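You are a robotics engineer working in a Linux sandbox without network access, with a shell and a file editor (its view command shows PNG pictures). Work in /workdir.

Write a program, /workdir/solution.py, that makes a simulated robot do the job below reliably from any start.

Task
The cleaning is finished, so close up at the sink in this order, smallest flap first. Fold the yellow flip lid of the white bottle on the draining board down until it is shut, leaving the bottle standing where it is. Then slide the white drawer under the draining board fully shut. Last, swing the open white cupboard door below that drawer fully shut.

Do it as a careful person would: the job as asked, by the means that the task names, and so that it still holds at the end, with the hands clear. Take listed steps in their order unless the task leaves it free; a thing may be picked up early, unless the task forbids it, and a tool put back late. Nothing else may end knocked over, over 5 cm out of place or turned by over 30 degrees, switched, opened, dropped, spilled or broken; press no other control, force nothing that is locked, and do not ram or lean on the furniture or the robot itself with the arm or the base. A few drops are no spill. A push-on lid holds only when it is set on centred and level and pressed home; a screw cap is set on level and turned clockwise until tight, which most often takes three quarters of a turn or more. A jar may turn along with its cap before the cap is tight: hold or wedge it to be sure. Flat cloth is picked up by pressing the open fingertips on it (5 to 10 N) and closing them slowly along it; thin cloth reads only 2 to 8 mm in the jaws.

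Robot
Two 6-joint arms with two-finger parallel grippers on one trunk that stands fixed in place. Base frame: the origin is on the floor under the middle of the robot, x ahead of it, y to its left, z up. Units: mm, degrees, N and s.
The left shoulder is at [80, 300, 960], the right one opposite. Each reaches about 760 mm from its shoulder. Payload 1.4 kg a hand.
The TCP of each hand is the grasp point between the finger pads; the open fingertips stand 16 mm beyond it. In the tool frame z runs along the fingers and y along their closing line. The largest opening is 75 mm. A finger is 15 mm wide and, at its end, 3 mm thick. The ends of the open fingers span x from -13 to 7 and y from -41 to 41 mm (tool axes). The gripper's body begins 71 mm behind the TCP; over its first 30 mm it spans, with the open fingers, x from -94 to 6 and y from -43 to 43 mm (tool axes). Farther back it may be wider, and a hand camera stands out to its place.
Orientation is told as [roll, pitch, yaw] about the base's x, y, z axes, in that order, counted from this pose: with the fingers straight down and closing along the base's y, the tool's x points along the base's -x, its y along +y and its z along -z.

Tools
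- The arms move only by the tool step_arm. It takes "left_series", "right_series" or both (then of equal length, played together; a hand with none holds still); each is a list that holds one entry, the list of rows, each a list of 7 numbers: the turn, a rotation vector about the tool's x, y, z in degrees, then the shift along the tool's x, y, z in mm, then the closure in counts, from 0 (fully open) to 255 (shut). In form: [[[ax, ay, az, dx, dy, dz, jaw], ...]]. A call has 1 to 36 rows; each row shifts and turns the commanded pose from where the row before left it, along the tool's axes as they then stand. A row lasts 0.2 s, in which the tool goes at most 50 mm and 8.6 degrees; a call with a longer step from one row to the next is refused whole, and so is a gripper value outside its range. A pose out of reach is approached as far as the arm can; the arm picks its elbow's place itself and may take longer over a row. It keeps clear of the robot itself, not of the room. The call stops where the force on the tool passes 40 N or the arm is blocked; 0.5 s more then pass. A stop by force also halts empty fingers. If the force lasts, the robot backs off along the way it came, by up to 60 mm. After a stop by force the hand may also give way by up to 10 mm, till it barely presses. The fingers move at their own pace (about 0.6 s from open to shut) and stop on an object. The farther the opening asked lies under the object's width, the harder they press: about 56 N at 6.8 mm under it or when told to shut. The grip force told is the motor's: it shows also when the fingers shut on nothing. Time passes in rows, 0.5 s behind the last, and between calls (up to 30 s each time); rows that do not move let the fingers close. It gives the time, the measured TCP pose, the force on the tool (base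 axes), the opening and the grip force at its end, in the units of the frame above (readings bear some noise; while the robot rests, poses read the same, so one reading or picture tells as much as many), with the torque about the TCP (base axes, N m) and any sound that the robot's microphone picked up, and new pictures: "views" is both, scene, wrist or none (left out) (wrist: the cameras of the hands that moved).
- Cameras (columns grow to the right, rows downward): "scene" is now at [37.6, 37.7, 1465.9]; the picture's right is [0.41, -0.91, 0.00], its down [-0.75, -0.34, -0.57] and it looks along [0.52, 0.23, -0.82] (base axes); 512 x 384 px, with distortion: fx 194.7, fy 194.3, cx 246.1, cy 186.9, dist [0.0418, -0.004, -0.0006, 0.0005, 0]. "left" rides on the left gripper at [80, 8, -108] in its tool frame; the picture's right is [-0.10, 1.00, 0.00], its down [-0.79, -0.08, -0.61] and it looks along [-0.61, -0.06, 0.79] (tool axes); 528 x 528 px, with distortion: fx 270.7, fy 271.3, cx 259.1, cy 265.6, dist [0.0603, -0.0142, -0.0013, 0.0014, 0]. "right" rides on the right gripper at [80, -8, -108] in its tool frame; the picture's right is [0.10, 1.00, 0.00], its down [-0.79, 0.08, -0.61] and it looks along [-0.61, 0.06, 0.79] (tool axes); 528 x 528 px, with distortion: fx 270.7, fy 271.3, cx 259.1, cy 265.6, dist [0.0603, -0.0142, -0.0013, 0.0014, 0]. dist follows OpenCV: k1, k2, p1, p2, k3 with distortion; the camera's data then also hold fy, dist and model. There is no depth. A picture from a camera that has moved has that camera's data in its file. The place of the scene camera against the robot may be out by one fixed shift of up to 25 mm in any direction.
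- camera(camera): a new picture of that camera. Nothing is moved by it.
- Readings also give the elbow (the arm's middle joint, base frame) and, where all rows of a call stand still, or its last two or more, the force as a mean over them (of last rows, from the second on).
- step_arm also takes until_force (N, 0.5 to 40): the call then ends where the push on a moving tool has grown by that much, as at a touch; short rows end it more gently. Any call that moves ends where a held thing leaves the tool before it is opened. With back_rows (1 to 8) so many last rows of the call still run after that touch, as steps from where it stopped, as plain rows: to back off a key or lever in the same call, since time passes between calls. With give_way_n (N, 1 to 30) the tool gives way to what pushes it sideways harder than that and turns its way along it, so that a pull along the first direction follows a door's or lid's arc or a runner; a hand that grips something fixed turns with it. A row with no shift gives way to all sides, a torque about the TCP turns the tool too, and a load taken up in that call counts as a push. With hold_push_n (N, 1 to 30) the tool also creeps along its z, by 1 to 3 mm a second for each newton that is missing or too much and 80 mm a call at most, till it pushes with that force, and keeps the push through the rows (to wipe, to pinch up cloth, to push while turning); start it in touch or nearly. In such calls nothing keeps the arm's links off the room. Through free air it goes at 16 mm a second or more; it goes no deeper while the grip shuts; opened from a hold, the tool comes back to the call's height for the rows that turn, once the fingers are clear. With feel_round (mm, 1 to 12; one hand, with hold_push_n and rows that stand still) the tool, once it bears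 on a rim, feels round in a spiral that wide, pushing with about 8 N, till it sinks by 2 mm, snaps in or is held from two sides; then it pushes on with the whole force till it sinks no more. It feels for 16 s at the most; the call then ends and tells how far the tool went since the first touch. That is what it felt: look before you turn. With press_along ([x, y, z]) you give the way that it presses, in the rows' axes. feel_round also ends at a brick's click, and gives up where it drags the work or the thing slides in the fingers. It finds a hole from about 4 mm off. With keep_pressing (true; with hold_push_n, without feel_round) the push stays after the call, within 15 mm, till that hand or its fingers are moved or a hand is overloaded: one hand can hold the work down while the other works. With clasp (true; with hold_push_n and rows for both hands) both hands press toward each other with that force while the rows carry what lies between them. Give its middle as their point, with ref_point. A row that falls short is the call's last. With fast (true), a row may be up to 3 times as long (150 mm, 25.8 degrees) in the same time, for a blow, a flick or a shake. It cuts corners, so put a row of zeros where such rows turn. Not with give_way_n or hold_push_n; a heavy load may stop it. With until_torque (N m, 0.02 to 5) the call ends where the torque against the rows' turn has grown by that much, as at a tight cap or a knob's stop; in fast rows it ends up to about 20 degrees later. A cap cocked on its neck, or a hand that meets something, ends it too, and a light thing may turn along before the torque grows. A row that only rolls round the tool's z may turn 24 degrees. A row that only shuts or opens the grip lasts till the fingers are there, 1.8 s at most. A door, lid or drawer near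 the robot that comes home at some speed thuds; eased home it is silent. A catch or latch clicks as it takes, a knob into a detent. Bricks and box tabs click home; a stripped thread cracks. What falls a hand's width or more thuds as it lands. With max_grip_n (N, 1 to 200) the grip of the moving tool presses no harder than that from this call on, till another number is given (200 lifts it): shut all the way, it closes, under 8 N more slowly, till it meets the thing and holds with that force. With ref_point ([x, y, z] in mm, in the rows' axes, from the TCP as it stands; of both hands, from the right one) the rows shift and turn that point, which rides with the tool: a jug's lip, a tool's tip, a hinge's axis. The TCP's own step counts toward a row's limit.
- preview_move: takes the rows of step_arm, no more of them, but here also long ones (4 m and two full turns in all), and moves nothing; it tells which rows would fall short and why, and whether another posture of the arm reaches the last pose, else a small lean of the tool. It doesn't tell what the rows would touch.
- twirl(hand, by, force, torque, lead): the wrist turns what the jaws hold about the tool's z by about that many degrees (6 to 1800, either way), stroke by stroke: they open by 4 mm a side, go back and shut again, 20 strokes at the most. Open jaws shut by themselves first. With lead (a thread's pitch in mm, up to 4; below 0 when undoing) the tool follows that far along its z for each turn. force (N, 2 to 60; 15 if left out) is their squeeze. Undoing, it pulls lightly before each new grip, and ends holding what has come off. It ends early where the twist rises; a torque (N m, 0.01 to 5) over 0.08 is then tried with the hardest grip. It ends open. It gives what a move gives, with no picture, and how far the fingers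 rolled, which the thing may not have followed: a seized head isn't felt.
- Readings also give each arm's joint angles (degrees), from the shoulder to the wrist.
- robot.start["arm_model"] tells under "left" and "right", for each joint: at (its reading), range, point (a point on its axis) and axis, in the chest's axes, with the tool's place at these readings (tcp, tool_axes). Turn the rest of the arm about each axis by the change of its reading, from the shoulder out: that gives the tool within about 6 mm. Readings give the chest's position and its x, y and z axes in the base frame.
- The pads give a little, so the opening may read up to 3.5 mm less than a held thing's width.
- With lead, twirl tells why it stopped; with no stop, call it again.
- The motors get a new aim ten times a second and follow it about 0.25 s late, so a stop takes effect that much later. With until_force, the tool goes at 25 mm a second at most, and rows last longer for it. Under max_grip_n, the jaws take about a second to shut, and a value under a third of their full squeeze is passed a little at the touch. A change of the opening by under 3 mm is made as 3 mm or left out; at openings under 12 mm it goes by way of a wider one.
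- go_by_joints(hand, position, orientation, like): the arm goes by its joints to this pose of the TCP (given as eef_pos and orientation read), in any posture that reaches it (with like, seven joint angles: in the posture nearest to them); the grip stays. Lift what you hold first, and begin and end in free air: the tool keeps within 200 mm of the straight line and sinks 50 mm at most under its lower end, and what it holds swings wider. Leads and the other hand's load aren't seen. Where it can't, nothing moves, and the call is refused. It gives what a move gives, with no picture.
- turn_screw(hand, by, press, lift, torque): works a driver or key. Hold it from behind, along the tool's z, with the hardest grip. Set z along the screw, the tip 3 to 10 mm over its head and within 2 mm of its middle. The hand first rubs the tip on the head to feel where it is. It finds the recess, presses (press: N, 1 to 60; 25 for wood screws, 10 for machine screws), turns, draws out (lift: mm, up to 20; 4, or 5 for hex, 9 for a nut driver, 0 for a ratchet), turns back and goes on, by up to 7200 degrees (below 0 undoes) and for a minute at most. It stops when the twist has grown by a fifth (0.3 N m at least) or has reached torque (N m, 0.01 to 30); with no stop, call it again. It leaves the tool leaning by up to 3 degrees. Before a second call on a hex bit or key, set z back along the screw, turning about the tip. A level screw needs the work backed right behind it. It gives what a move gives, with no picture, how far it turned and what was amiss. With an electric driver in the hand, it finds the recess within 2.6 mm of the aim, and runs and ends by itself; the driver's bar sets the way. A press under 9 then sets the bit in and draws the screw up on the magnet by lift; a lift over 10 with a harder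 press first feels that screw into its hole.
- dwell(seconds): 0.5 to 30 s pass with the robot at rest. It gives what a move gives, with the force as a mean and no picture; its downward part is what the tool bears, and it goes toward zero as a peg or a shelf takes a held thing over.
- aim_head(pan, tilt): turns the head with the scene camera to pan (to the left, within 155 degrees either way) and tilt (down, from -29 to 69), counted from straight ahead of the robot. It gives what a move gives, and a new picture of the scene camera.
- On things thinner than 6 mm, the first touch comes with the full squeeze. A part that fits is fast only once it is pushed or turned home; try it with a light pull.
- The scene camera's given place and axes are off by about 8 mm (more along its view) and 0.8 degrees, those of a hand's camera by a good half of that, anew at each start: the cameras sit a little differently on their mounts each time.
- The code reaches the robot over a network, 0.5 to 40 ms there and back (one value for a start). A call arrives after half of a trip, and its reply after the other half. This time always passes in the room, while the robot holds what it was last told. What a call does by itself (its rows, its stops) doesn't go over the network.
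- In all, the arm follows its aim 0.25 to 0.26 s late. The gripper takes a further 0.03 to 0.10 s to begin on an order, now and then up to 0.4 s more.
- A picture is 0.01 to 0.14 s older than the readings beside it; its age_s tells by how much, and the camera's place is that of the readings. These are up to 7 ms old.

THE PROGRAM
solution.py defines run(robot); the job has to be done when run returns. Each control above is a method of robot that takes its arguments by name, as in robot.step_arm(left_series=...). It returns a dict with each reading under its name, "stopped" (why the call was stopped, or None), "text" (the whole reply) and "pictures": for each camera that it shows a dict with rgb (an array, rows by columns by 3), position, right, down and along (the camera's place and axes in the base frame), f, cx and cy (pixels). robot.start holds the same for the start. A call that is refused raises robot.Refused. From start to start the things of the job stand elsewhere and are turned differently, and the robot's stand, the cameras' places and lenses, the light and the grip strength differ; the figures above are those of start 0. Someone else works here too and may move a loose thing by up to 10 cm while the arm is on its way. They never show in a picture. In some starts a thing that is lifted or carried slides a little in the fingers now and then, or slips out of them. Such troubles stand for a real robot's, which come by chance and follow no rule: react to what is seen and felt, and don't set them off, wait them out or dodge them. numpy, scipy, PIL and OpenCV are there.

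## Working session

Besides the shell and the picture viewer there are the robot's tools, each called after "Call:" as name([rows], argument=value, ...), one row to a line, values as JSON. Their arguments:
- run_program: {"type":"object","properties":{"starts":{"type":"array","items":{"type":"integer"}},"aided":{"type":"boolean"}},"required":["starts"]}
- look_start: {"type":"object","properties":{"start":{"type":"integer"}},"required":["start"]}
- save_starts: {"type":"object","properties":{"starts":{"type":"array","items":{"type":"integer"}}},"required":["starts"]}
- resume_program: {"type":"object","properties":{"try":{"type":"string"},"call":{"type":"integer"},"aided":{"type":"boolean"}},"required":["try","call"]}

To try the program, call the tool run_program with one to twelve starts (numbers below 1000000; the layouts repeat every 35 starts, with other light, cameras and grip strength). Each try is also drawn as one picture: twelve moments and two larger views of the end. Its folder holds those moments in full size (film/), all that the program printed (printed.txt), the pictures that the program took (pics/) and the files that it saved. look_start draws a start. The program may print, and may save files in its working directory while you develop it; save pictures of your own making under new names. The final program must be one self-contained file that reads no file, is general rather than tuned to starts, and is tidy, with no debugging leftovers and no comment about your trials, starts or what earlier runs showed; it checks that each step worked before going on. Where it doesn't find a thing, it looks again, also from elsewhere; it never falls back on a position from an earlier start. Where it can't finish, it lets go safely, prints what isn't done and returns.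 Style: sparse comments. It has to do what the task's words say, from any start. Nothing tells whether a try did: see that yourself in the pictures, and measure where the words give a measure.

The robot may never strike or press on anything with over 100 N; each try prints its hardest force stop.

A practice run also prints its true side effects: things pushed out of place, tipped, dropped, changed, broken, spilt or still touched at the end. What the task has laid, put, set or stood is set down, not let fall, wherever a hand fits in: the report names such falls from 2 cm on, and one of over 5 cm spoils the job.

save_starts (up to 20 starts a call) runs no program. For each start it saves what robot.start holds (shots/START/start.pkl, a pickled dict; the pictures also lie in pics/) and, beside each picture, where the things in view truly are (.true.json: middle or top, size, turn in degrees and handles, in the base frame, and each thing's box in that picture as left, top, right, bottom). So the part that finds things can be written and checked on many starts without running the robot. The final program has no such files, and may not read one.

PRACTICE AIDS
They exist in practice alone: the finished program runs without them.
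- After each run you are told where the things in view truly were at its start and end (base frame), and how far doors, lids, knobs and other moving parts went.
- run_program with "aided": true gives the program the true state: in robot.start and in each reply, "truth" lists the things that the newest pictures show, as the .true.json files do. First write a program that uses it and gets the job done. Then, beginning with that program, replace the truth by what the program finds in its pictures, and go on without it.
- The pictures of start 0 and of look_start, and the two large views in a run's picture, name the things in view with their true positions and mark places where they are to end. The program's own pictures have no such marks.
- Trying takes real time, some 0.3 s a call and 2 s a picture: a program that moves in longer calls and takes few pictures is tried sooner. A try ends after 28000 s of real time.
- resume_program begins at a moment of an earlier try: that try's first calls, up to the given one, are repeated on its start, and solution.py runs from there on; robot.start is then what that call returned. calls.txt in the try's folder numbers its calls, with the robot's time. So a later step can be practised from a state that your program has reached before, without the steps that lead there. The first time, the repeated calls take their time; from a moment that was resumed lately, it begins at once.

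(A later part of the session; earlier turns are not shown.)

Call:
run_program(starts=[24,10,23,0], aided=true)

```text
start 24: the program ran to its end; ended at 9 s after 5 calls; force stops 0; side effects: none; picture: runs/017_start24/film.png
truly, at the start (base frame, mm): cream cleaner flip lid middle [776.0, -171.0, 1085.0], turned to 100.0 degrees (shut 0.0, open 150.0); sink drawer middle [737.0, -154.0, 734.0], slid to 60.0 (shut 0.0, open 334.0); sink left door middle [629.0, -33.0, 390.0], turned to 20.0 degrees (shut 0.0, open 95.0); dish brush middle [712.0, -270.0, 724.0], turned 135.0 degrees; sink middle door middle [385.0, -375.0, 467.0], turned to 0.0 degrees (shut 0.0, open 95.0); cream cleaner middle [795.0, -152.0, 962.0], turned 135.0 degrees
truly, at the end (base frame, mm): cream cleaner flip lid middle [776.0, -171.0, 1085.0], turned to 100.0 degrees (shut 0.0, open 150.0); sink drawer middle [737.0, -154.0, 734.0], slid to 60.0 (shut 0.0, open 334.0); sink left door middle [629.0, -33.0, 390.0], turned to 20.0 degrees (shut 0.0, open 95.0); tap spout middle [465.0, -784.0, 1055.0], turned to 0.0 degrees (shut -65.0, open 15.0)
truly, parts that move: cream cleaner flip lid turns from 0 (shut) to 150 (open) degrees: 100 at the start, 100 to 100 on the way, 100 at the end; sink drawer slides from 0 (shut) to 334 (open) mm: 60 at the start, 60 to 60 on the way, 60 at the end; sink left door turns from 0 (shut) to 95 (open) degrees: 20 at the start, 20 to 20 on the way, 20 at the end; sink middle door turns from 0 (shut) to 95 (open) degrees: 0 at the start, 0 to 0 on the way, 0 at the end; tap spout turns from -65 (shut) to 15 (open) degrees: 0 at the start, 0 to 0 on the way, 0 at the end
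unit [832.2  57.6] -45.28 0.58 drawer 60.0 0.66 door 20.25 0.6
 cap [ 816.5 -153.5 1064. ] 86.28 101.48 0.13
FAILED the bottle is out of reach

start 10: the program ran to its end; ended at 26 s after 14 calls; force stops 0; side effects: none; picture: runs/017_start10/film.png
truly, at the start (base frame, mm): cream cleaner flip lid middle [761.0, -115.0, 1085.0], turned to 100.0 degrees (shut 0.0, open 150.0); sink drawer middle [666.0, -154.0, 734.0], slid to 60.0 (shut 0.0, open 334.0); sink left door middle [558.0, -33.0, 390.0], turned to 20.0 degrees (shut 0.0, open 95.0); dish brush middle [642.0, -270.0, 724.0], turned 135.0 degrees; chain oil middle [781.0, -435.0, 970.0], turned -145.0 degrees; sink middle door middle [314.0, -375.0, 467.0], turned to 0.0 degrees (shut 0.0, open 95.0); cream cleaner middle [781.0, -96.0, 962.0], turned 135.0 degrees
truly, at the end (base frame, mm): cream cleaner flip lid middle [761.0, -115.0, 1085.0], turned to 100.0 degrees (shut 0.0, open 150.0); sink drawer middle [666.0, -154.0, 734.0], slid to 60.0 (shut 0.0, open 334.0); sink left door middle [558.0, -33.0, 390.0], turned to 20.0 degrees (shut 0.0, open 95.0); cream cleaner middle [781.0, -96.0, 962.0], turned 135.0 degrees; bike cleaner trigger middle [837.0, -250.0, 1096.0], turned to -0.0 degrees (shut 0.0, open 22.0); glass cleaner trigger middle [911.0, -147.0, 1016.0], turned to -0.0 degrees (shut 0.0, open 22.0); bike cleaner middle [855.0, -275.0, 1001.0], turned -145.0 degrees; glass cleaner middle [929.0, -172.0, 961.0], turned -145.0 degrees; chain oil button middle [781.0, -435.0, 1095.0], slid to -0.0 (shut 0.0, open 4.0); chain oil middle [781.0, -435.0, 970.0], turned -145.0 degrees; dish brush middle [642.0, -270.0, 724.0], turned 135.0 degrees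; sink plug middle [691.0, -9.0, 719.0], turned 135.0 degrees; bar of soap middle [868.0, -214.0, 719.0], turned -135.0 degrees
truly, parts that move: cream cleaner flip lid turns from 0 (shut) to 150 (open) degrees: 100 at the start, 100 to 100 on the way, 100 at the end; sink drawer slides from 0 (shut) to 334 (open) mm: 60 at the start, 60 to 60 on the way, 60 at the end; sink left door turns from 0 (shut) to 95 (open) degrees: 20 at the start, 20 to 20 on the way, 20 at the end; sink middle door turns from 0 (shut) to 95 (open) degrees: 0 at the start, 0 to 0 on the way, 0 at the end; tap spout turns from -65 (shut) to 15 (open) degrees: 0 at the start, 0 to 0 on the way, 0 at the end; cold tap turns from 0 (shut) to 120 (open) degrees: 0 at the start, 0 to 0 on the way, 0 at the end; hot tap turns from 0 (shut) to 120 (open) degrees: -0 at the start, -0 to -0 on the way, -0 at the end; bike cleaner trigger turns from 0 (shut) to 22 (open) degrees: -0 at the start, -0 to -0 on the way, -0 at the end
unit [740.1  82.9] -45.15 0.46 drawer 61.5 0.66 door 20.5 0.54
 cap [ 776.5  -72.7 1063.9] 87.72 101.62 0.24
   travel right [-4.5 -0.8 -3. ]
plan right slant -30.0 dip -2.0 8.0
calib True [ 6.   1.2 -5.4]
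 look [ 794.   -95.3 1061.8] hd 86.48 ang 103.41 mis 0.4 pad [-154.   110.1   23.9] tilt [-0.6 -0.6  1.1] [100.0, 60.0, 20.0, [781.0, -96.0, 962.0]]
   travel right [-2.7 -2.4  1.7]
plan right slant -25.0 dip -5.0 8.0
FAILED the bottle's cap is not to be seen

start 23: the program ran to its end; ended at 136 s after 73 calls; force stops 0; side effects: none; picture: runs/017_start23/film.png
truly, at the start (base frame, mm): cream cleaner flip lid middle [720.0, -13.0, 1085.0], turned to 100.0 degrees (shut 0.0, open 150.0); sink drawer middle [680.0, -37.0, 734.0], slid to 60.0 (shut 0.0, open 334.0); sink left door middle [518.0, -29.0, 390.0], turned to 20.0 degrees (shut 0.0, open 95.0); dish brush middle [745.0, -138.0, 724.0], turned -180.0 degrees; dresser right drawer middle [745.0, 459.0, 750.0], slid to 0.0 (shut 0.0, open 322.0); cream cleaner middle [720.0, 14.0, 962.0], turned -180.0 degrees
truly, at the end (base frame, mm): cream cleaner flip lid middle [720.0, 14.0, 1069.0], turned to -0.0 degrees (shut 0.0, open 150.0); sink drawer middle [740.0, -37.0, 734.0], slid to 0.0 (shut 0.0, open 334.0); sink left door middle [587.0, -38.0, 390.0], turned to 0.0 degrees (shut 0.0, open 95.0)
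truly, parts that move: cream cleaner flip lid turns from 0 (shut) to 150 (open) degrees: 100 at the start, -0 to 100 on the way, -0 at the end; sink drawer slides from 0 (shut) to 334 (open) mm: 60 at the start, -0 to 60 on the way, 0 at the end; sink left door turns from 0 (shut) to 95 (open) degrees: 20 at the start, 0 to 20 on the way, 0 at the end; dresser right drawer slides from 0 (shut) to 322 (open) mm: 0 at the start, 0 to 0 on the way, 0 at the end; glass cleaner trigger turns from 0 (shut) to 22 (open) degrees: -0 at the start, -0 to -0 on the way, -0 at the end; bike cleaner trigger turns from 0 (shut) to 22 (open) degrees: -0 at the start, -0 to -0 on the way, -0 at the end; chain oil button slides from 0 (shut) to 4 (open) mm: -0 at the start, -0 to -0 on the way, -0 at the end; sink middle door turns from 0 (shut) to 95 (open) degrees: 0 at the start, 0 to 0 on the way, 0 at the end
[720.0, 14.0, 962.0]]
 look [ 725.3   11.6 1068.4] hd 89.48 ang 99.64 mis 0.42 pad [-58.2   8.8  21.8] tilt [ 0.3  1.  -1.7] [100.0, 60.0, 20.0, [720.0, 14.0, 962.0]]
 look [ 724.5   14.1 1068.8] hd 89.75 ang 31.26 mis 0.59 pad [-1.3  6.9 23.7] tilt [ 0.4  1.1 -2. ] [31.1, 60.0, 20.0, [720.0, 14.0, 962.0]]
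 look [ 722.7   15.5 1066. ] hd 88.84 ang 7.1 mis 0.52 pad [12.1  5.  12.9] tilt [ 0.8  1.2 -1.6] [4.3, 60.0, 20.0, [720.0, 15.0, 962.0]]
press 8 click
 look [ 724.1   14.7 1066.3] hd 76.41 ang 7.56 mis 0.87 pad [10.3  9.4 10.3] tilt [ 0.9  1.2 -1.5] [-0.0, 60.0, 20.0, [720.0, 14.0, 962.0]]
press 12 click
 look [ 723.8   14.9 1066.3] hd 73.77 ang 8.6 mis 0.94 pad [ 9.7  9.8 10.4] tilt [ 0.9  0.9 -1.6] [-0.0, 60.0, 20.0, [720.0, 14.0, 962.0]]
   step 3 stopped in row 3 (right hand): the arm was blocked (hand on something outside); the commanded pose is now the measured one []
 look [ 724.6   12.6 1068.8] hd 95.06 ang -0.56 mis 0.48 pad [14.8  7.2  9.7] tilt [ 0.5  1.5 -1.8] [-0.0, 60.0, 20.0, [720.0, 14.0, 962.0]]
press 16 click
 look [ 723.9   13.  1068.7] hd 94.43 ang 0.01 mis 0.6 pad [14.9  4.7 10. ] tilt [ 0.6  1.6 -1.7] [-0.0, 60.0, 20.0, [720.0, 14.0, 962.0]]
 look [ 726.    16.2 1069.8] hd 130.39 ang -2.36 mis 0.36 pad [ 65.1 116.   25.7] tilt [ 0.4  1.1 -2. ] [-0.0, 60.0, 20.0, [720.0, 14.0, 962.0]]
   travel right [ 1.7 -1.4  1.8]
unit [596.2 160. ] 0.54 0.7 drawer 60.0 0.72 door 20.5 0.56
 cap [ 734.6    7.2 1064. ] -3.58 114.07 0.06
head shift [-8.6  9.1  0. ] [587.5 169.    0. ]
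   travel right [1.  0.3 4.9]
push drawer right [-65. 780.   0.  10.   0.] 44.54
   8 [ -9.1 -62.8 787.1] [-4.6 -5.4  3.3] thud [-0.0, 0.3, 20.0, [720.0, 14.0, 962.0]]
   1 [ -7.2 -61.4 786.6] [-9.7 -6.2  4. ] thud [-0.0, -0.0, 20.0, [720.0, 14.0, 962.0]]
   -6 [ -6.5 -59.2 784.9] [-17.6 -11.1   8. ] thud [-0.0, -0.0, 20.0, [720.0, 14.0, 962.0]]
   travel right [ 0.1 -1.   0.4]
unit [589.  167.9] 0.53 0.71 drawer 0.0 0.7 door 20.25 0.59
   travel right [-1.3  2.   1.6]
push door right [-290.  630.  -15.   20.   40.] 34.51
   8 [ -13.6 -286.8  633. ] [-7.7 -1.8  5.9] click [-0.0, 0.0, -0.0, [720.0, 14.0, 962.0]]
   step 2 stopped in row 2 (right hand): the force on the tool changed by as much as was asked; the commanded pose now lies on the row's line, as far along as the tool got []
   1 [ -13.8 -285.9  630.6] [-0.5 -0.3 -0.6] click [-0.0, 0.0, 0.0, [720.0, 14.0, 962.0]]
   travel right [ 2.5 -2.8  1.6]
unit [590.5 168. ] 0.54 0.72 drawer -3.0 0.66 door 0.75 0.53
DONE

start 0: the program ran to its end; ended at 102 s after 57 calls; force stops 0; side effects: none; picture: runs/017_start0/film.png
truly, at the start (base frame, mm): cream cleaner flip lid middle [528.0, 348.0, 1085.0], turned to 100.0 degrees (shut 0.0, open 150.0); sink drawer middle [578.0, 313.0, 734.0], slid to 60.0 (shut 0.0, open 334.0); sink left door middle [457.0, 204.0, 390.0], turned to 20.0 degrees (shut 0.0, open 95.0); sink plug middle [433.0, 338.0, 719.0], turned -135.0 degrees; cream cleaner middle [509.0, 368.0, 962.0], turned -135.0 degrees; glass cleaner trigger middle [560.0, 499.0, 1016.0], turned to -0.0 degrees (shut 0.0, open 22.0); glass cleaner middle [585.0, 516.0, 961.0], turned -55.0 degrees; dish brush middle [695.0, 288.0, 724.0], turned -135.0 degrees; bike cleaner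 middle [688.0, 442.0, 1001.0], turned -55.0 degrees; bike cleaner trigger middle [663.0, 424.0, 1096.0], turned to -0.0 degrees (shut 0.0, open 22.0); dresser right drawer middle [273.0, 710.0, 750.0], slid to 0.0 (shut 0.0, open 322.0)
truly, at the end (base frame, mm): cream cleaner flip lid middle [509.0, 368.0, 1069.0], turned to -0.0 degrees (shut 0.0, open 150.0); sink drawer middle [620.0, 355.0, 734.0], slid to 0.0 (shut 0.0, open 334.0); sink left door middle [513.0, 247.0, 390.0], turned to 0.0 degrees (shut 0.0, open 95.0); descaler spray middle [193.0, 802.0, 1000.0], turned -55.0 degrees; dresser right drawer middle [273.0, 710.0, 750.0], slid to 0.0 (shut 0.0, open 322.0); cream cleaner middle [509.0, 368.0, 962.0], turned -135.0 degrees; glass cleaner trigger middle [560.0, 499.0, 1016.0], turned to -0.0 degrees (shut 0.0, open 22.0); glass cleaner middle [585.0, 516.0, 961.0], turned -55.0 degrees; steel pot lid middle [513.0, 760.0, 911.0], turned -135.0 degrees
truly, parts that move: cream cleaner flip lid turns from 0 (shut) to 150 (open) degrees: 100 at the start, -0 to 100 on the way, -0 at the end; sink drawer slides from 0 (shut) to 334 (open) mm: 60 at the start, -0 to 60 on the way, 0 at the end; sink left door turns from 0 (shut) to 95 (open) degrees: 20 at the start, 0 to 20 on the way, 0 at the end; glass cleaner trigger turns from 0 (shut) to 22 (open) degrees: -0 at the start, -0 to -0 on the way, -0 at the end; bike cleaner trigger turns from 0 (shut) to 22 (open) degrees: -0 at the start, -0 to -0 on the way, -0 at the end; dresser right drawer slides from 0 (shut) to 322 (open) mm: 0 at the start, 0 to 0 on the way, 0 at the end; descaler spray trigger turns from 0 (shut) to 22 (open) degrees: -0 at the start, -0 to -0 on the way, -0 at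 the end; chain oil button slides from 0 (shut) to 4 (open) mm: -0 at the start, -0 to -0 on the way, -0 at the end
.5 0.68 door 20.75 0.49
 cap [ 509.5  386.8 1064. ] 86.65 102.23 0.14
   travel left [-2.4  0.3 -3.8]
plan left slant -90.0 dip 10.0 0.0
calib True [ 3.5 -2.9 -1.6]
 look [ 515.4  368.4 1058. ] hd 92.07 ang 101.11 mis 0.63 pad [ 13.1 140.7  58.4] tilt [ 0.  -1.4 -3. ] [100.0, 60.0, 20.0, [509.0, 368.0, 962.0]]
   travel left [-3.9  2.7 -0.5]
plan left slant -95.0 dip 10.0 0.0
 look [ 516.   370.9 1057.8] hd 89.34 ang 100.17 mis 0.59 pad [-55.   44.5  29.7] tilt [-0.  -1.1 -2.8] [100.0, 60.0, 20.0, [509.0, 368.0, 962.0]]
 look [ 515.5  370.9 1057.9] hd 89.3 ang 100.01 mis 0.58 pad [-61.1  -0.8  22.9] tilt [-0.1 -1.1 -2.8] [100.0, 60.0, 20.0, [509.0, 368.0, 962.0]]
 look [ 513.3  368.6 1057.1] hd 92.5 ang 12.26 mis 0.71 pad [ 1.5 -3.6 15.5] tilt [-0.1 -1.1 -2.8] [12.4, 60.0, 20.0, [509.0, 368.0, 962.0]]
 look [ 513.2  367.3 1056.3] hd 99.41 ang 7.06 mis 0.68 pad [13.3 -2.5 15.2] tilt [-0.1 -1.  -2.8] [7.4, 60.0, 20.0, [509.0, 368.0, 962.0]]
press 8 
 look [ 512.7  366.3 1056.6] hd 95.78 ang 5.0 mis 0.53 pad [12.  -2.7 14.6] tilt [-0.2 -1.  -2.8] [5.1, 60.0, 20.0, [509.0, 368.0, 962.0]]
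press 12 click
 look [ 513.3  366.9 1056.1] hd 94.68 ang 0.59 mis 0.61 pad [13.3 -1.7 12.5] tilt [-0.1 -1.  -2.8] [-0.0, 60.0, 20.0, [509.0, 368.0, 962.0]]
 look [ 517.2  369.1 1058.7] hd 86.0 ang -0.63 mis 0.28 pad [ 10.4 131.7  43.6] tilt [-0.1 -1.4 -3. ] [-0.0, 60.0, 20.0, [509.0, 368.0, 962.0]]
   travel left [0.5 1.9 0.3]
unit [367.4 410.7] 44.76 0.74 drawer 61.5 0.69 door 20.75 0.49
 cap [ 511.4  388.4 1064. ] 82.72 -2.58 0.09
head shift [  5.8 -19.3  -0. ] [373.2 391.4  -0. ]
   travel right [ 0.  -2.8  1. ]
push drawer right [-335.  780.   15.   10.  -80.] 44.95
   step 2 stopped in row 2 (right hand): the force on the tool changed by as much as was asked; the commanded pose now lies on the row's line, as far along as the tool got []
   8 [  -9.4 -337.2  789.6] [-0.6  0.1  0.3] thud [-0.0, -0.0, 20.0, [509.0, 368.0, 962.0]]
   travel right [ 2.4 -1.8  1.8]
unit [374.3 389.8] 44.75 0.74 drawer 1.5 0.65 door 20.5 0.51
   travel left [ 1.   4.6 -0.2]
push door left [-210.  630.    0.   20.   80.] 43.94
   8 [  -6.5 -206.7  631.5] [-4.   3.2  4.6] click [-0.0, 0.0, -0.0, [509.0, 368.0, 962.0]]
   1 [  -5.9 -206.5  631.2] [-8.   1.7  4.6] click [-0.0, 0.0, -0.0, [509.0, 368.0, 962.0]]
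   -6 [  -5.3 -206.2  631. ] [-10.6   3.1   7. ] click [-0.0, 0.0, -0.0, [509.0, 368.0, 962.0]]
   travel left [0.2 4.8 2.8]
unit [374.2 391.3] 44.76 0.74 drawer -4.5 0.63 door 2.25 0.53
DONE
```

```bash
cd /workdir/dev; head -c 900 ../runs/017_start23/printed.txt; ls ../runs/017_start23/pics/*right.png ../runs/017_start10/pics/*right.png | xargs -n1 basename | tr '\n' ' '; python tdbg.py $(ls ../runs/017_start10/pics/*right.png | tail -2) $(ls ../runs/017_start23/pics/*right.png | tail -7 | head -6)
```

```text
unit [597.7 159.7] 0.52 0.69 drawer 60.0 0.73 door 20.25 0.56
 cap [ 736.     6.3 1064. ] 71.96 94.4 0.11
   travel left [-2.7  1.  -1.2]
plan left slant -90.0 dip 2.0 0.0
calib True [ 0.2 -1.7 -4. ]
 look [ 716.4   12.8 1074.9] hd 92.0 ang 99.64 mis 0.64 pad [ 25.8 129.8  26.1] tilt [-2.4  2.3  1.2] [100.0, 60.0, 20.0, [720.0, 14.0, 962.0]]
   travel left [1.3 3.3 1.4]
   travel right [-3.4 -1.7  0.8]
plan right slant -75.0 dip 7.0 8.0
 look [ 724.2   14.1 1067.7] hd 89.58 ang 99.37 mis 0.53 pad [-75.8  59.9  35.3] tilt [ 0.3  1.1 -1.8] [100.0, 60.0, 20.0, [720.0, 14.0, 962.0]]
 look [ 725.3   11.6 1068.4] hd 89.48 ang 99.64 mis 0.42 pad [-58.2   8.8  21.8] tilt [ 0.3  1.  -1.7] [100.0, 60.0, 20.0, [720.0, 14.0, 962.0]]
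 look [ 724.5   14.1 1068.8] hd 89.75 ang 31.26 mis 0.59 pad [-1.3  6.9 23.7] tilt [ 0.4  1.1 -2. ] [31.1, 60.0, 20.0, [720.0, 14.0, 962.0]]
 look [ 722.7   15.5 1066. ]000_right.png 011_right.png 013_right.png 017_right.png 000_right.png 021_right.png 025_right.png 028_right.png 037_right.png 041_right.png 044_right.png 054_right.png 058_right.png 060_right.png 017_start10/pics/013_right.png 6 [11.4 12.9  5.4] hd 86.5 ang 103.4 mis 0.40 fill 0.97
017_start10/pics/017_right.png 5 [7.  9.3 4.9] hd 89.1 ang 101.3 mis 0.52 fill 1.00
017_start23/pics/028_right.png 1 [5.5 0.9 1.8] hd 89.8 ang 31.3 mis 0.59 fill 0.87
017_start23/pics/037_right.png 1 [ 4.3  1.7 -0.8] hd 88.8 ang 7.1 mis 0.52 fill 0.81
017_start23/pics/041_right.png 1 [ 5.8  0.7 -0.5] hd 76.4 ang 7.6 mis 0.87 fill 0.78
017_start23/pics/044_right.png 1 [ 3.9  0.6 -0.2] hd 40.5 ang 7.0 mis 0.98 fill 0.76
017_start23/pics/054_right.png 1 [ 6.  -1.1  1.1] hd 95.2 ang -0.6 mis 0.48 fill 0.99
017_start23/pics/058_right.png 1 [ 5.4 -0.7  0.8] hd 94.4 ang 0.0 mis 0.60 fill 0.99
```

View /workdir/v/a.png

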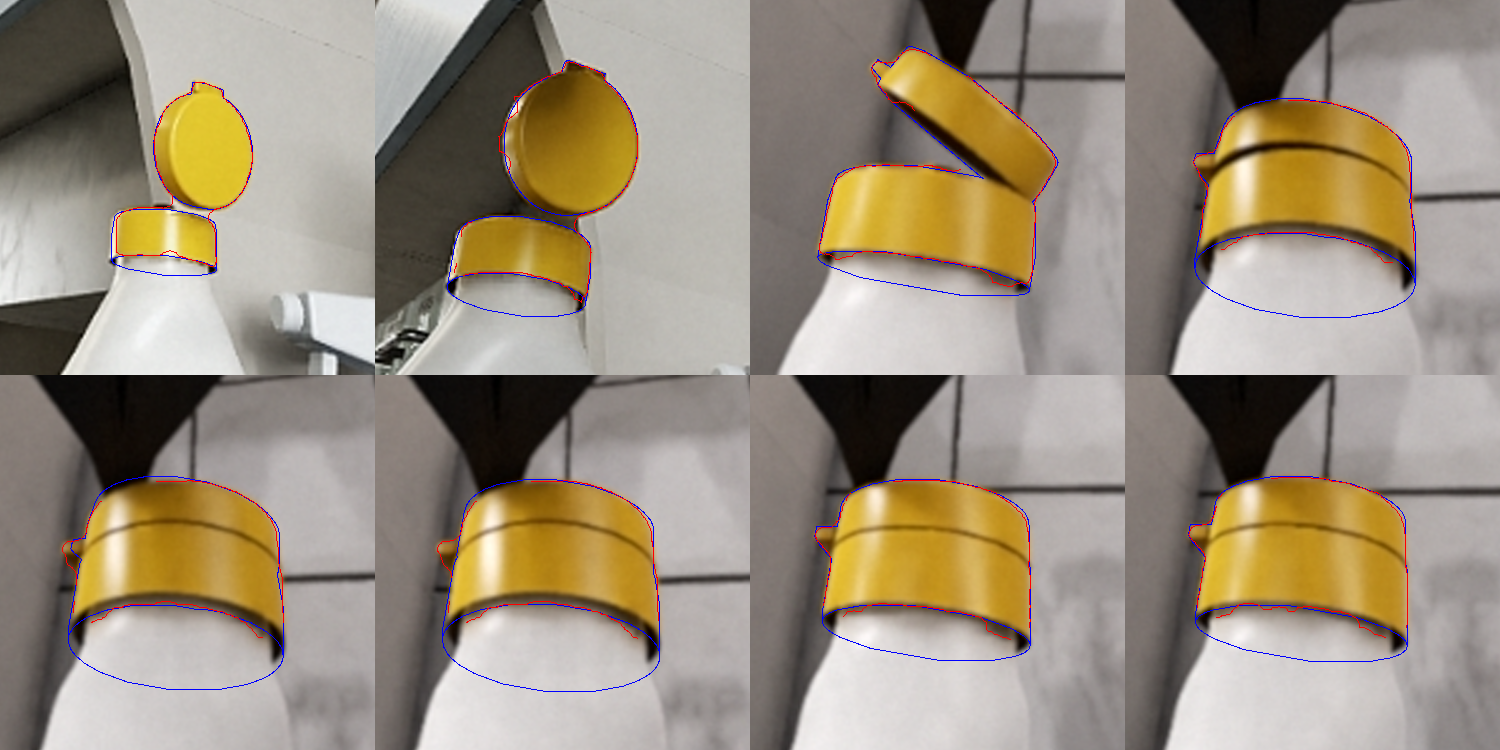

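```bash
cd /workdir/dev && cat build.sh && wc -l p_*.py && cat p_base.py p_arm.py
```

```text
cd /workdir/dev; cat p_base.py p_arm.py p_unit.py p_vis.py p_find.py $(ls p_cap.py p_job.py 2>/dev/null) > sol.py
python lint.py sol.py; cp sol.py ../solution.py
  204 p_arm.py
   84 p_base.py
   74 p_cap.py
   87 p_find.py
  266 p_job.py
   91 p_unit.py
  130 p_vis.py
  936 total
"""Shuts the bottle's flip lid, then the drawer, then the cupboard door of the sink unit.

Lengths are in mm, angles in degrees. The unit's frame has its origin on the floor under the
door's hinge, with x into the unit, y to the left along its front and z up.
"""
import itertools
from contextlib import suppress
from functools import cached_property

import cv2
import numpy as np
from scipy.optimize import least_squares
from scipy.spatial.transform import Rotation

X, Y, Z = np.eye(3)
FINGERS_DOWN = np.diag([-1.0, 1.0, -1.0])
OPEN, SHUT = 0, 255
STILL = [0, 0, 0, 0, 0, 0, SHUT]
STOWED = np.array([-60.0, -25, 120, 60, 90, 0])
TIP = np.array([-3.0, 0.0, 16.0])
PAD = np.array([8.5, 0.0, 14.0])  # the spot under the fingertips that bears on the lid
OPEN_TIPS = np.array([[5.7, -38.6, 16.0], [5.7, 38.6, 16.0]])
STIFFNESS = np.array([80.0, 80.0, 80.0, 10.0, 10.0, 10.0])  # of the joints, N m/rad
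HAND_BALLS = np.array(
    [[-3, 0, 9, 8], [-7, 0, -10, 14], [-16, 0, -35, 24], [-30, 0, -60, 34],
     *[[x, y, -86, 19] for x in (-82, -44, -6) for y in (-32, 32)],
     [-44, 0, -125, 36], [-44, 0, -165, 40], [40, 0, -140, 16], [88, 0, -120, 32]], float)

BOARD_Z = 859.0
PANEL_WIDTH = 400.0
DRAWER_Z = (680.0, 824.0)
DOOR_Z = (105.0, 675.0)
CAP_TOP = BOARD_Z + 205.0
STANDOFF = 55.0


class Failed(Exception):
    pass


def turn(axis, degrees):
    """Rotation matrices about a unit axis, one for each angle."""
    k = np.cross(np.eye(3), axis)
    t = np.radians(degrees)[..., None, None]
    return np.eye(3) + np.sin(t) * k + (1 - np.cos(t)) * (k @ k)


def rotvec(R):
    flat = Rotation.from_matrix(R.reshape(-1, 3, 3)).as_rotvec(degrees=True)
    return flat.reshape(R.shape[:-1])


def from_rotvec(degrees):
    return Rotation.from_rotvec(degrees, degrees=True).as_matrix()


def apply(R, v):
    return (R @ np.asarray(v, float)[..., None])[..., 0]


def bearing(v):
    return np.degrees(np.arctan2(v[..., 1], v[..., 0]))


def wrap(degrees):
    return (degrees + 180) % 360 - 180


def pointing(heading, dip, roll=0.0):
    """Tool axes with the fingers along a heading, dipped below the level."""
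    return turn(Z, heading) @ turn(Y, np.subtract(dip, 90)) @ FINGERS_DOWN @ turn(Z, roll)


def box(low, high, R=np.eye(3), origin=np.zeros(3)):
    low, high = np.array(low, float), np.array(high, float)
    return origin + R @ (low + high) / 2, R, (high - low) / 2


ROBOT_BODY = [box([-150, -415, 865], [152, 415, 895]), box([-90, -90, 0], [90, 90, 870]),
              box([-60, -50, 890], [50, 50, 1400]), box([-110, -110, 1370], [110, 110, 1550])]


np.set_printoptions(precision=1, suppress=True, linewidth=200) #DEV
def note(*a): print(*[round(float(x), 2) if isinstance(x, (float, np.floating)) else x for x in a]) #DEV


def rows_through(poses, step, swing):
    """Rows of even pace that lead from the first pose through the others."""
    p, R = (np.array(part) for part in zip(*poses))
    turns = rotvec(R[:-1].mT @ R[1:])
    pace = np.maximum(np.linalg.norm(np.diff(p, axis=0), axis=1) / step,
                      np.linalg.norm(turns, axis=1) / swing) + 1e-6
    marks = np.r_[0, pace.cumsum()]
    rows, (p0, R0) = [], poses[0]
    for mark in np.linspace(0, marks[-1], int(marks[-1]) + 2)[1:]:
        i = min(np.searchsorted(marks, mark), len(pace)) - 1
        t = (mark - marks[i]) / pace[i]
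        p1, R1 = p[i] + t * (p[i + 1] - p[i]), R[i] @ from_rotvec(t * turns[i])
        rows.append([*rotvec(R0.T @ R1).tolist(), *((p1 - p0) @ R0).tolist(), SHUT])
        p0, R0 = p1, R1
    return rows


class Arm:
    """Kinematics and motion of one arm."""

    def __init__(self, robot, hand):
        model = robot.start["arm_model"][hand]
        chest = np.array(robot.start["chest position"])
        self.robot, self.hand = robot, hand
        self.moving = [i for i, (low, high) in enumerate(model["range"]) if high > low]
        self.at, span, points, axes = (
            np.array(model[key])[self.moving] for key in ("at", "range", "point", "axis"))
        self.low = span[:, 0] + [10, 10, 22, 5, 15, 8]
        self.high = span[:, 1] - [10, 15, 8, 5, 15, 8]
        self.points = points + chest
        self.axes = axes / np.linalg.norm(axes, axis=1, keepdims=True)
        self.tcp = np.array(model["tcp"]) + chest
        self.tool = Rotation.from_matrix(np.array(model["tool_axes"]).T).as_matrix()
        self.read(robot.start)
        self.aim = self.p, self.R
        self.heard = ""

    def read(self, reply):
        self.reply = reply
        self.p = np.array(reply[f"{self.hand}_eef_pos"])
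        rpy = reply[f"{self.hand}_orientation"]
        self.R = Rotation.from_euler("xyz", rpy, degrees=True).as_matrix() @ FINGERS_DOWN
        self.q = np.array(reply[f"{self.hand}_joint angles"])[self.moving]
        self.force = np.array(reply[f"{self.hand}_contact_force"])
        self.tip = self.p + self.R @ TIP

    def fk(self, q):
        """TCP, tool axes, and a point and the axis of each joint."""
        R = np.broadcast_to(np.eye(3), q.shape[:-1] + (3, 3))
        shift, points, axes = 0.0, [], []
        for i in range(6):
            points.append(R @ self.points[i] + shift)
            axes.append(R @ self.axes[i])
            R = R @ turn(self.axes[i], q[..., i] - self.at[i])
            shift = points[-1] - R @ self.points[i]
        return R @ self.tcp + shift, R @ self.tool, np.stack(points, -2), np.stack(axes, -2)

    def ik(self, p, R):
        """Joint angles for the poses, and by how much each falls short."""
        shape = np.broadcast_shapes(p.shape[:-1], R.shape[:-2])
        q = np.tile([0.0, 30, 100, 0, 90, 0], shape + (1,))
        wrist = p + apply(R, [-44, 0, -166])
        q[..., 0] = bearing(wrist - self.points[0]) * self.axes[0, 2]
        for _ in range(30):
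            tcp, tool, points, axes = self.fk(q)
            miss = np.concatenate([p - tcp, 200 * np.radians(rotvec(R @ tool.mT))], -1)
            short = np.linalg.norm(miss, axis=-1)
            if (short < 0.3).all():
                break
            Jt = np.concatenate([np.cross(axes, tcp[..., None, :] - points), 200 * axes], -1)
            step = np.degrees(np.linalg.solve(Jt @ Jt.mT + 50 * np.eye(6), Jt @ miss[..., None]))
            step = step[..., 0] / np.maximum(1, np.abs(step).max(-2) / 25)
            q = np.clip(q + step, self.low, self.high)
        return q, short

    def give(self, q, force):
        """Joint offsets that make the fingertips bear on something with that force."""
        tcp, tool, points, axes = self.fk(q)
        levers = np.cross(axes, (tcp + apply(tool, TIP))[..., None, :] - points) / 1000
        return np.degrees(apply(levers, force) / STIFFNESS)

    def balls(self, q):
        """Centres and radii of balls that cover the arm, fingertips first."""
        tcp, tool, points, _ = self.fk(q)
        hand = tcp[..., None, :] + HAND_BALLS[:, :3] @ tool.mT
        links = [(1, 0.6, 42), (1, 0.8, 45), (2, 0, 55), (2, 0.25, 60), (2, 0.5, 50),
                 (2, 0.75, 45), (3, 0, 45), (4, 0, 45)]
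        arm = np.stack([points[..., i, :] * (1 - t) + points[..., i + 1, :] * t
                        for i, t, _ in links], -2)
        return np.concatenate([hand, arm], -2), np.r_[HAND_BALLS[:, 3], [r for *_, r in links]]

    def clearance(self, q, boxes, skip=0):
        centres, radii = self.balls(q)
        centres, radii = centres[..., skip:, :], radii[skip:]
        gap = np.full(q.shape[:-1], np.inf)
        for middle, R, half in boxes:
            out = np.abs((centres - middle) @ R) - half
            away = np.linalg.norm(np.maximum(out, 0), axis=-1) + np.minimum(out.max(-1), 0)
            gap = np.minimum(gap, (away - radii).min(-1))
        return gap

    def route(self, goal, boxes):
        """A short joint path to the goal with room to spare, or None."""
        boxes = boxes + ROBOT_BODY
        ends = self.clearance(np.array([self.q, goal]), boxes)
        t = np.linspace(0, 1, 25)[:, None]
        rng = np.random.default_rng(0)
        best, best_cost = None, np.inf
        middle = np.array([self.q + (goal - self.q) * k for k in (1 / 3, 2 / 3)])
        for spread in (25, 25, 15, 10, 6):
            vias = middle + rng.normal(0, spread, (150, 2, 6)) * rng.uniform(0, 2, (150, 1, 1))
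            vias[0] = middle
            vias = np.clip(vias, self.low, self.high)
            paths = ((1 - t) ** 3 * self.q + 3 * t * (1 - t) ** 2 * vias[:, :1]
                     + 3 * t ** 2 * (1 - t) * vias[:, 1:] + t ** 3 * goal)
            hops = np.linalg.norm(np.diff(self.fk(paths)[0], axis=1), axis=-1)
            gone = np.pad(hops.cumsum(1), ((0, 0), (1, 0)))
            wanted = np.minimum(ends[0] - 3 + gone / 5, ends[1] - 3 + (gone[:, -1:] - gone) / 5)
            gaps = self.clearance(paths, boxes)
            tight = np.maximum(np.minimum(wanted, 50) - gaps, 0).max(1)
            cost = np.linalg.norm(np.diff(paths, axis=1), axis=-1).sum(1) + 15 * tight
            i = cost.argmin()
            if cost[i] < best_cost:
                best_cost, middle = cost[i], vias[i]
                best = paths[i] if gaps[i].min() > min(ends.min() - 6, 20) else None
            if i == 0 and tight[0] == 0:
                break
        return best

    def poses(self, path):
        return list(zip(*self.fk(np.asarray(path))[:2]))

    def nearest(self, p, R):
        """The pose itself, or the nearest one within reach."""
        return self.fk(self.ik(p, R)[0])[:2]

    def step(self, rows, **options):
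        """One call of step_arm; False where the arm was stopped or fell short."""
        self.read(self.robot.step_arm(**{f"{self.hand}_series": [rows]}, **options))
        self.heard += str(self.reply.get("heard", ""))
        note('   step', len(rows), self.reply["stopped"], [(k, v) for k, v in self.reply.items() if "short" in k]) if self.reply["stopped"] or any("short" in key for key in self.reply) else 0 #DEV
        if self.reply["stopped"] or any("short" in key for key in self.reply):
            self.anchor()
            return False
        return True

    def anchor(self):
        """Sets the commanded pose to the present one, as rows count from it."""
        self.aim = self.p, self.R
        position, orientation, like = (
            self.reply[f"{self.hand}_{key}"] for key in ("eef_pos", "orientation", "joint angles"))
        with suppress(self.robot.Refused):
            self.read(self.robot.go_by_joints(
                hand=self.hand, position=position, orientation=orientation, like=like))
            return #DEV
        note('anchor refused') #DEV

    def passable(self, poses):
        series = {f"{self.hand}_series": [rows_through([self.aim, *poses], 60, 10)]}
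        return not any("would fall short" in key for key in self.robot.preview_move(**series))

    def move(self, poses, step=35.0, **options):
        rows = rows_through([self.aim, *poses], step, 7)
        self.aim = poses[-1]
        return all(self.step(rows[i:i + 36], **options) for i in range(0, len(rows), 36))

    def settle(self, p, R):
        """Goes to a pose close by and makes up for the joints' sag and friction."""
        goal = aim = self.nearest(p, R)
        for _ in range(5):
            if not self.move([aim], 12) or np.linalg.norm(goal[0] - self.p) < 2:
                break
            aim = self.nearest(aim[0] + goal[0] - self.p, R)

    def travel(self, goal, boxes):
        """Goes round the boxes to the joint angles; False where there is no way."""
        path = self.route(goal, boxes)
        if path is None or not self.passable(self.poses(path[1:])):
            return False
        if not self.move(self.poses(path[1:])):
            raise Failed(f"the {self.hand} arm was held up on its way")
        note('   travel', self.hand, self.p - self.aim[0]) #DEV
        return True

    def bear(self, force):
        """Bears for a moment on what the fingertips touch. The joints act as springs."""
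        start = self.ik(*self.aim)[0]
        ramp = [self.aim, *self.poses(start + np.linspace(0, 1, 9)[1:, None] * self.give(self.q, force))]
        for pace in (4, 5, 6, 7):
            rows = rows_through(ramp, 6 * pace, pace) + [STILL] * 3 + rows_through(ramp[::-1], 45, 7)
            if len(rows) <= 36:
                return self.passable(ramp[1:]) and self.step(rows)
        return False

    def fold_up(self):
        """Lifts the hand, draws it in and swings it out of the head's view."""
        self.anchor()
        lifted = self.ik(self.p + [-20, 0, 40], self.R)[0]
        drawn_in = STOWED * [0, 1, 1, 1, 1, 1]
        path = np.r_[np.linspace(lifted, drawn_in, 6), np.linspace(drawn_in, STOWED, 8)[1:]]
        if not self.move(self.poses(path)):
            raise Failed(f"the {self.hand} arm was held up on its way")
```

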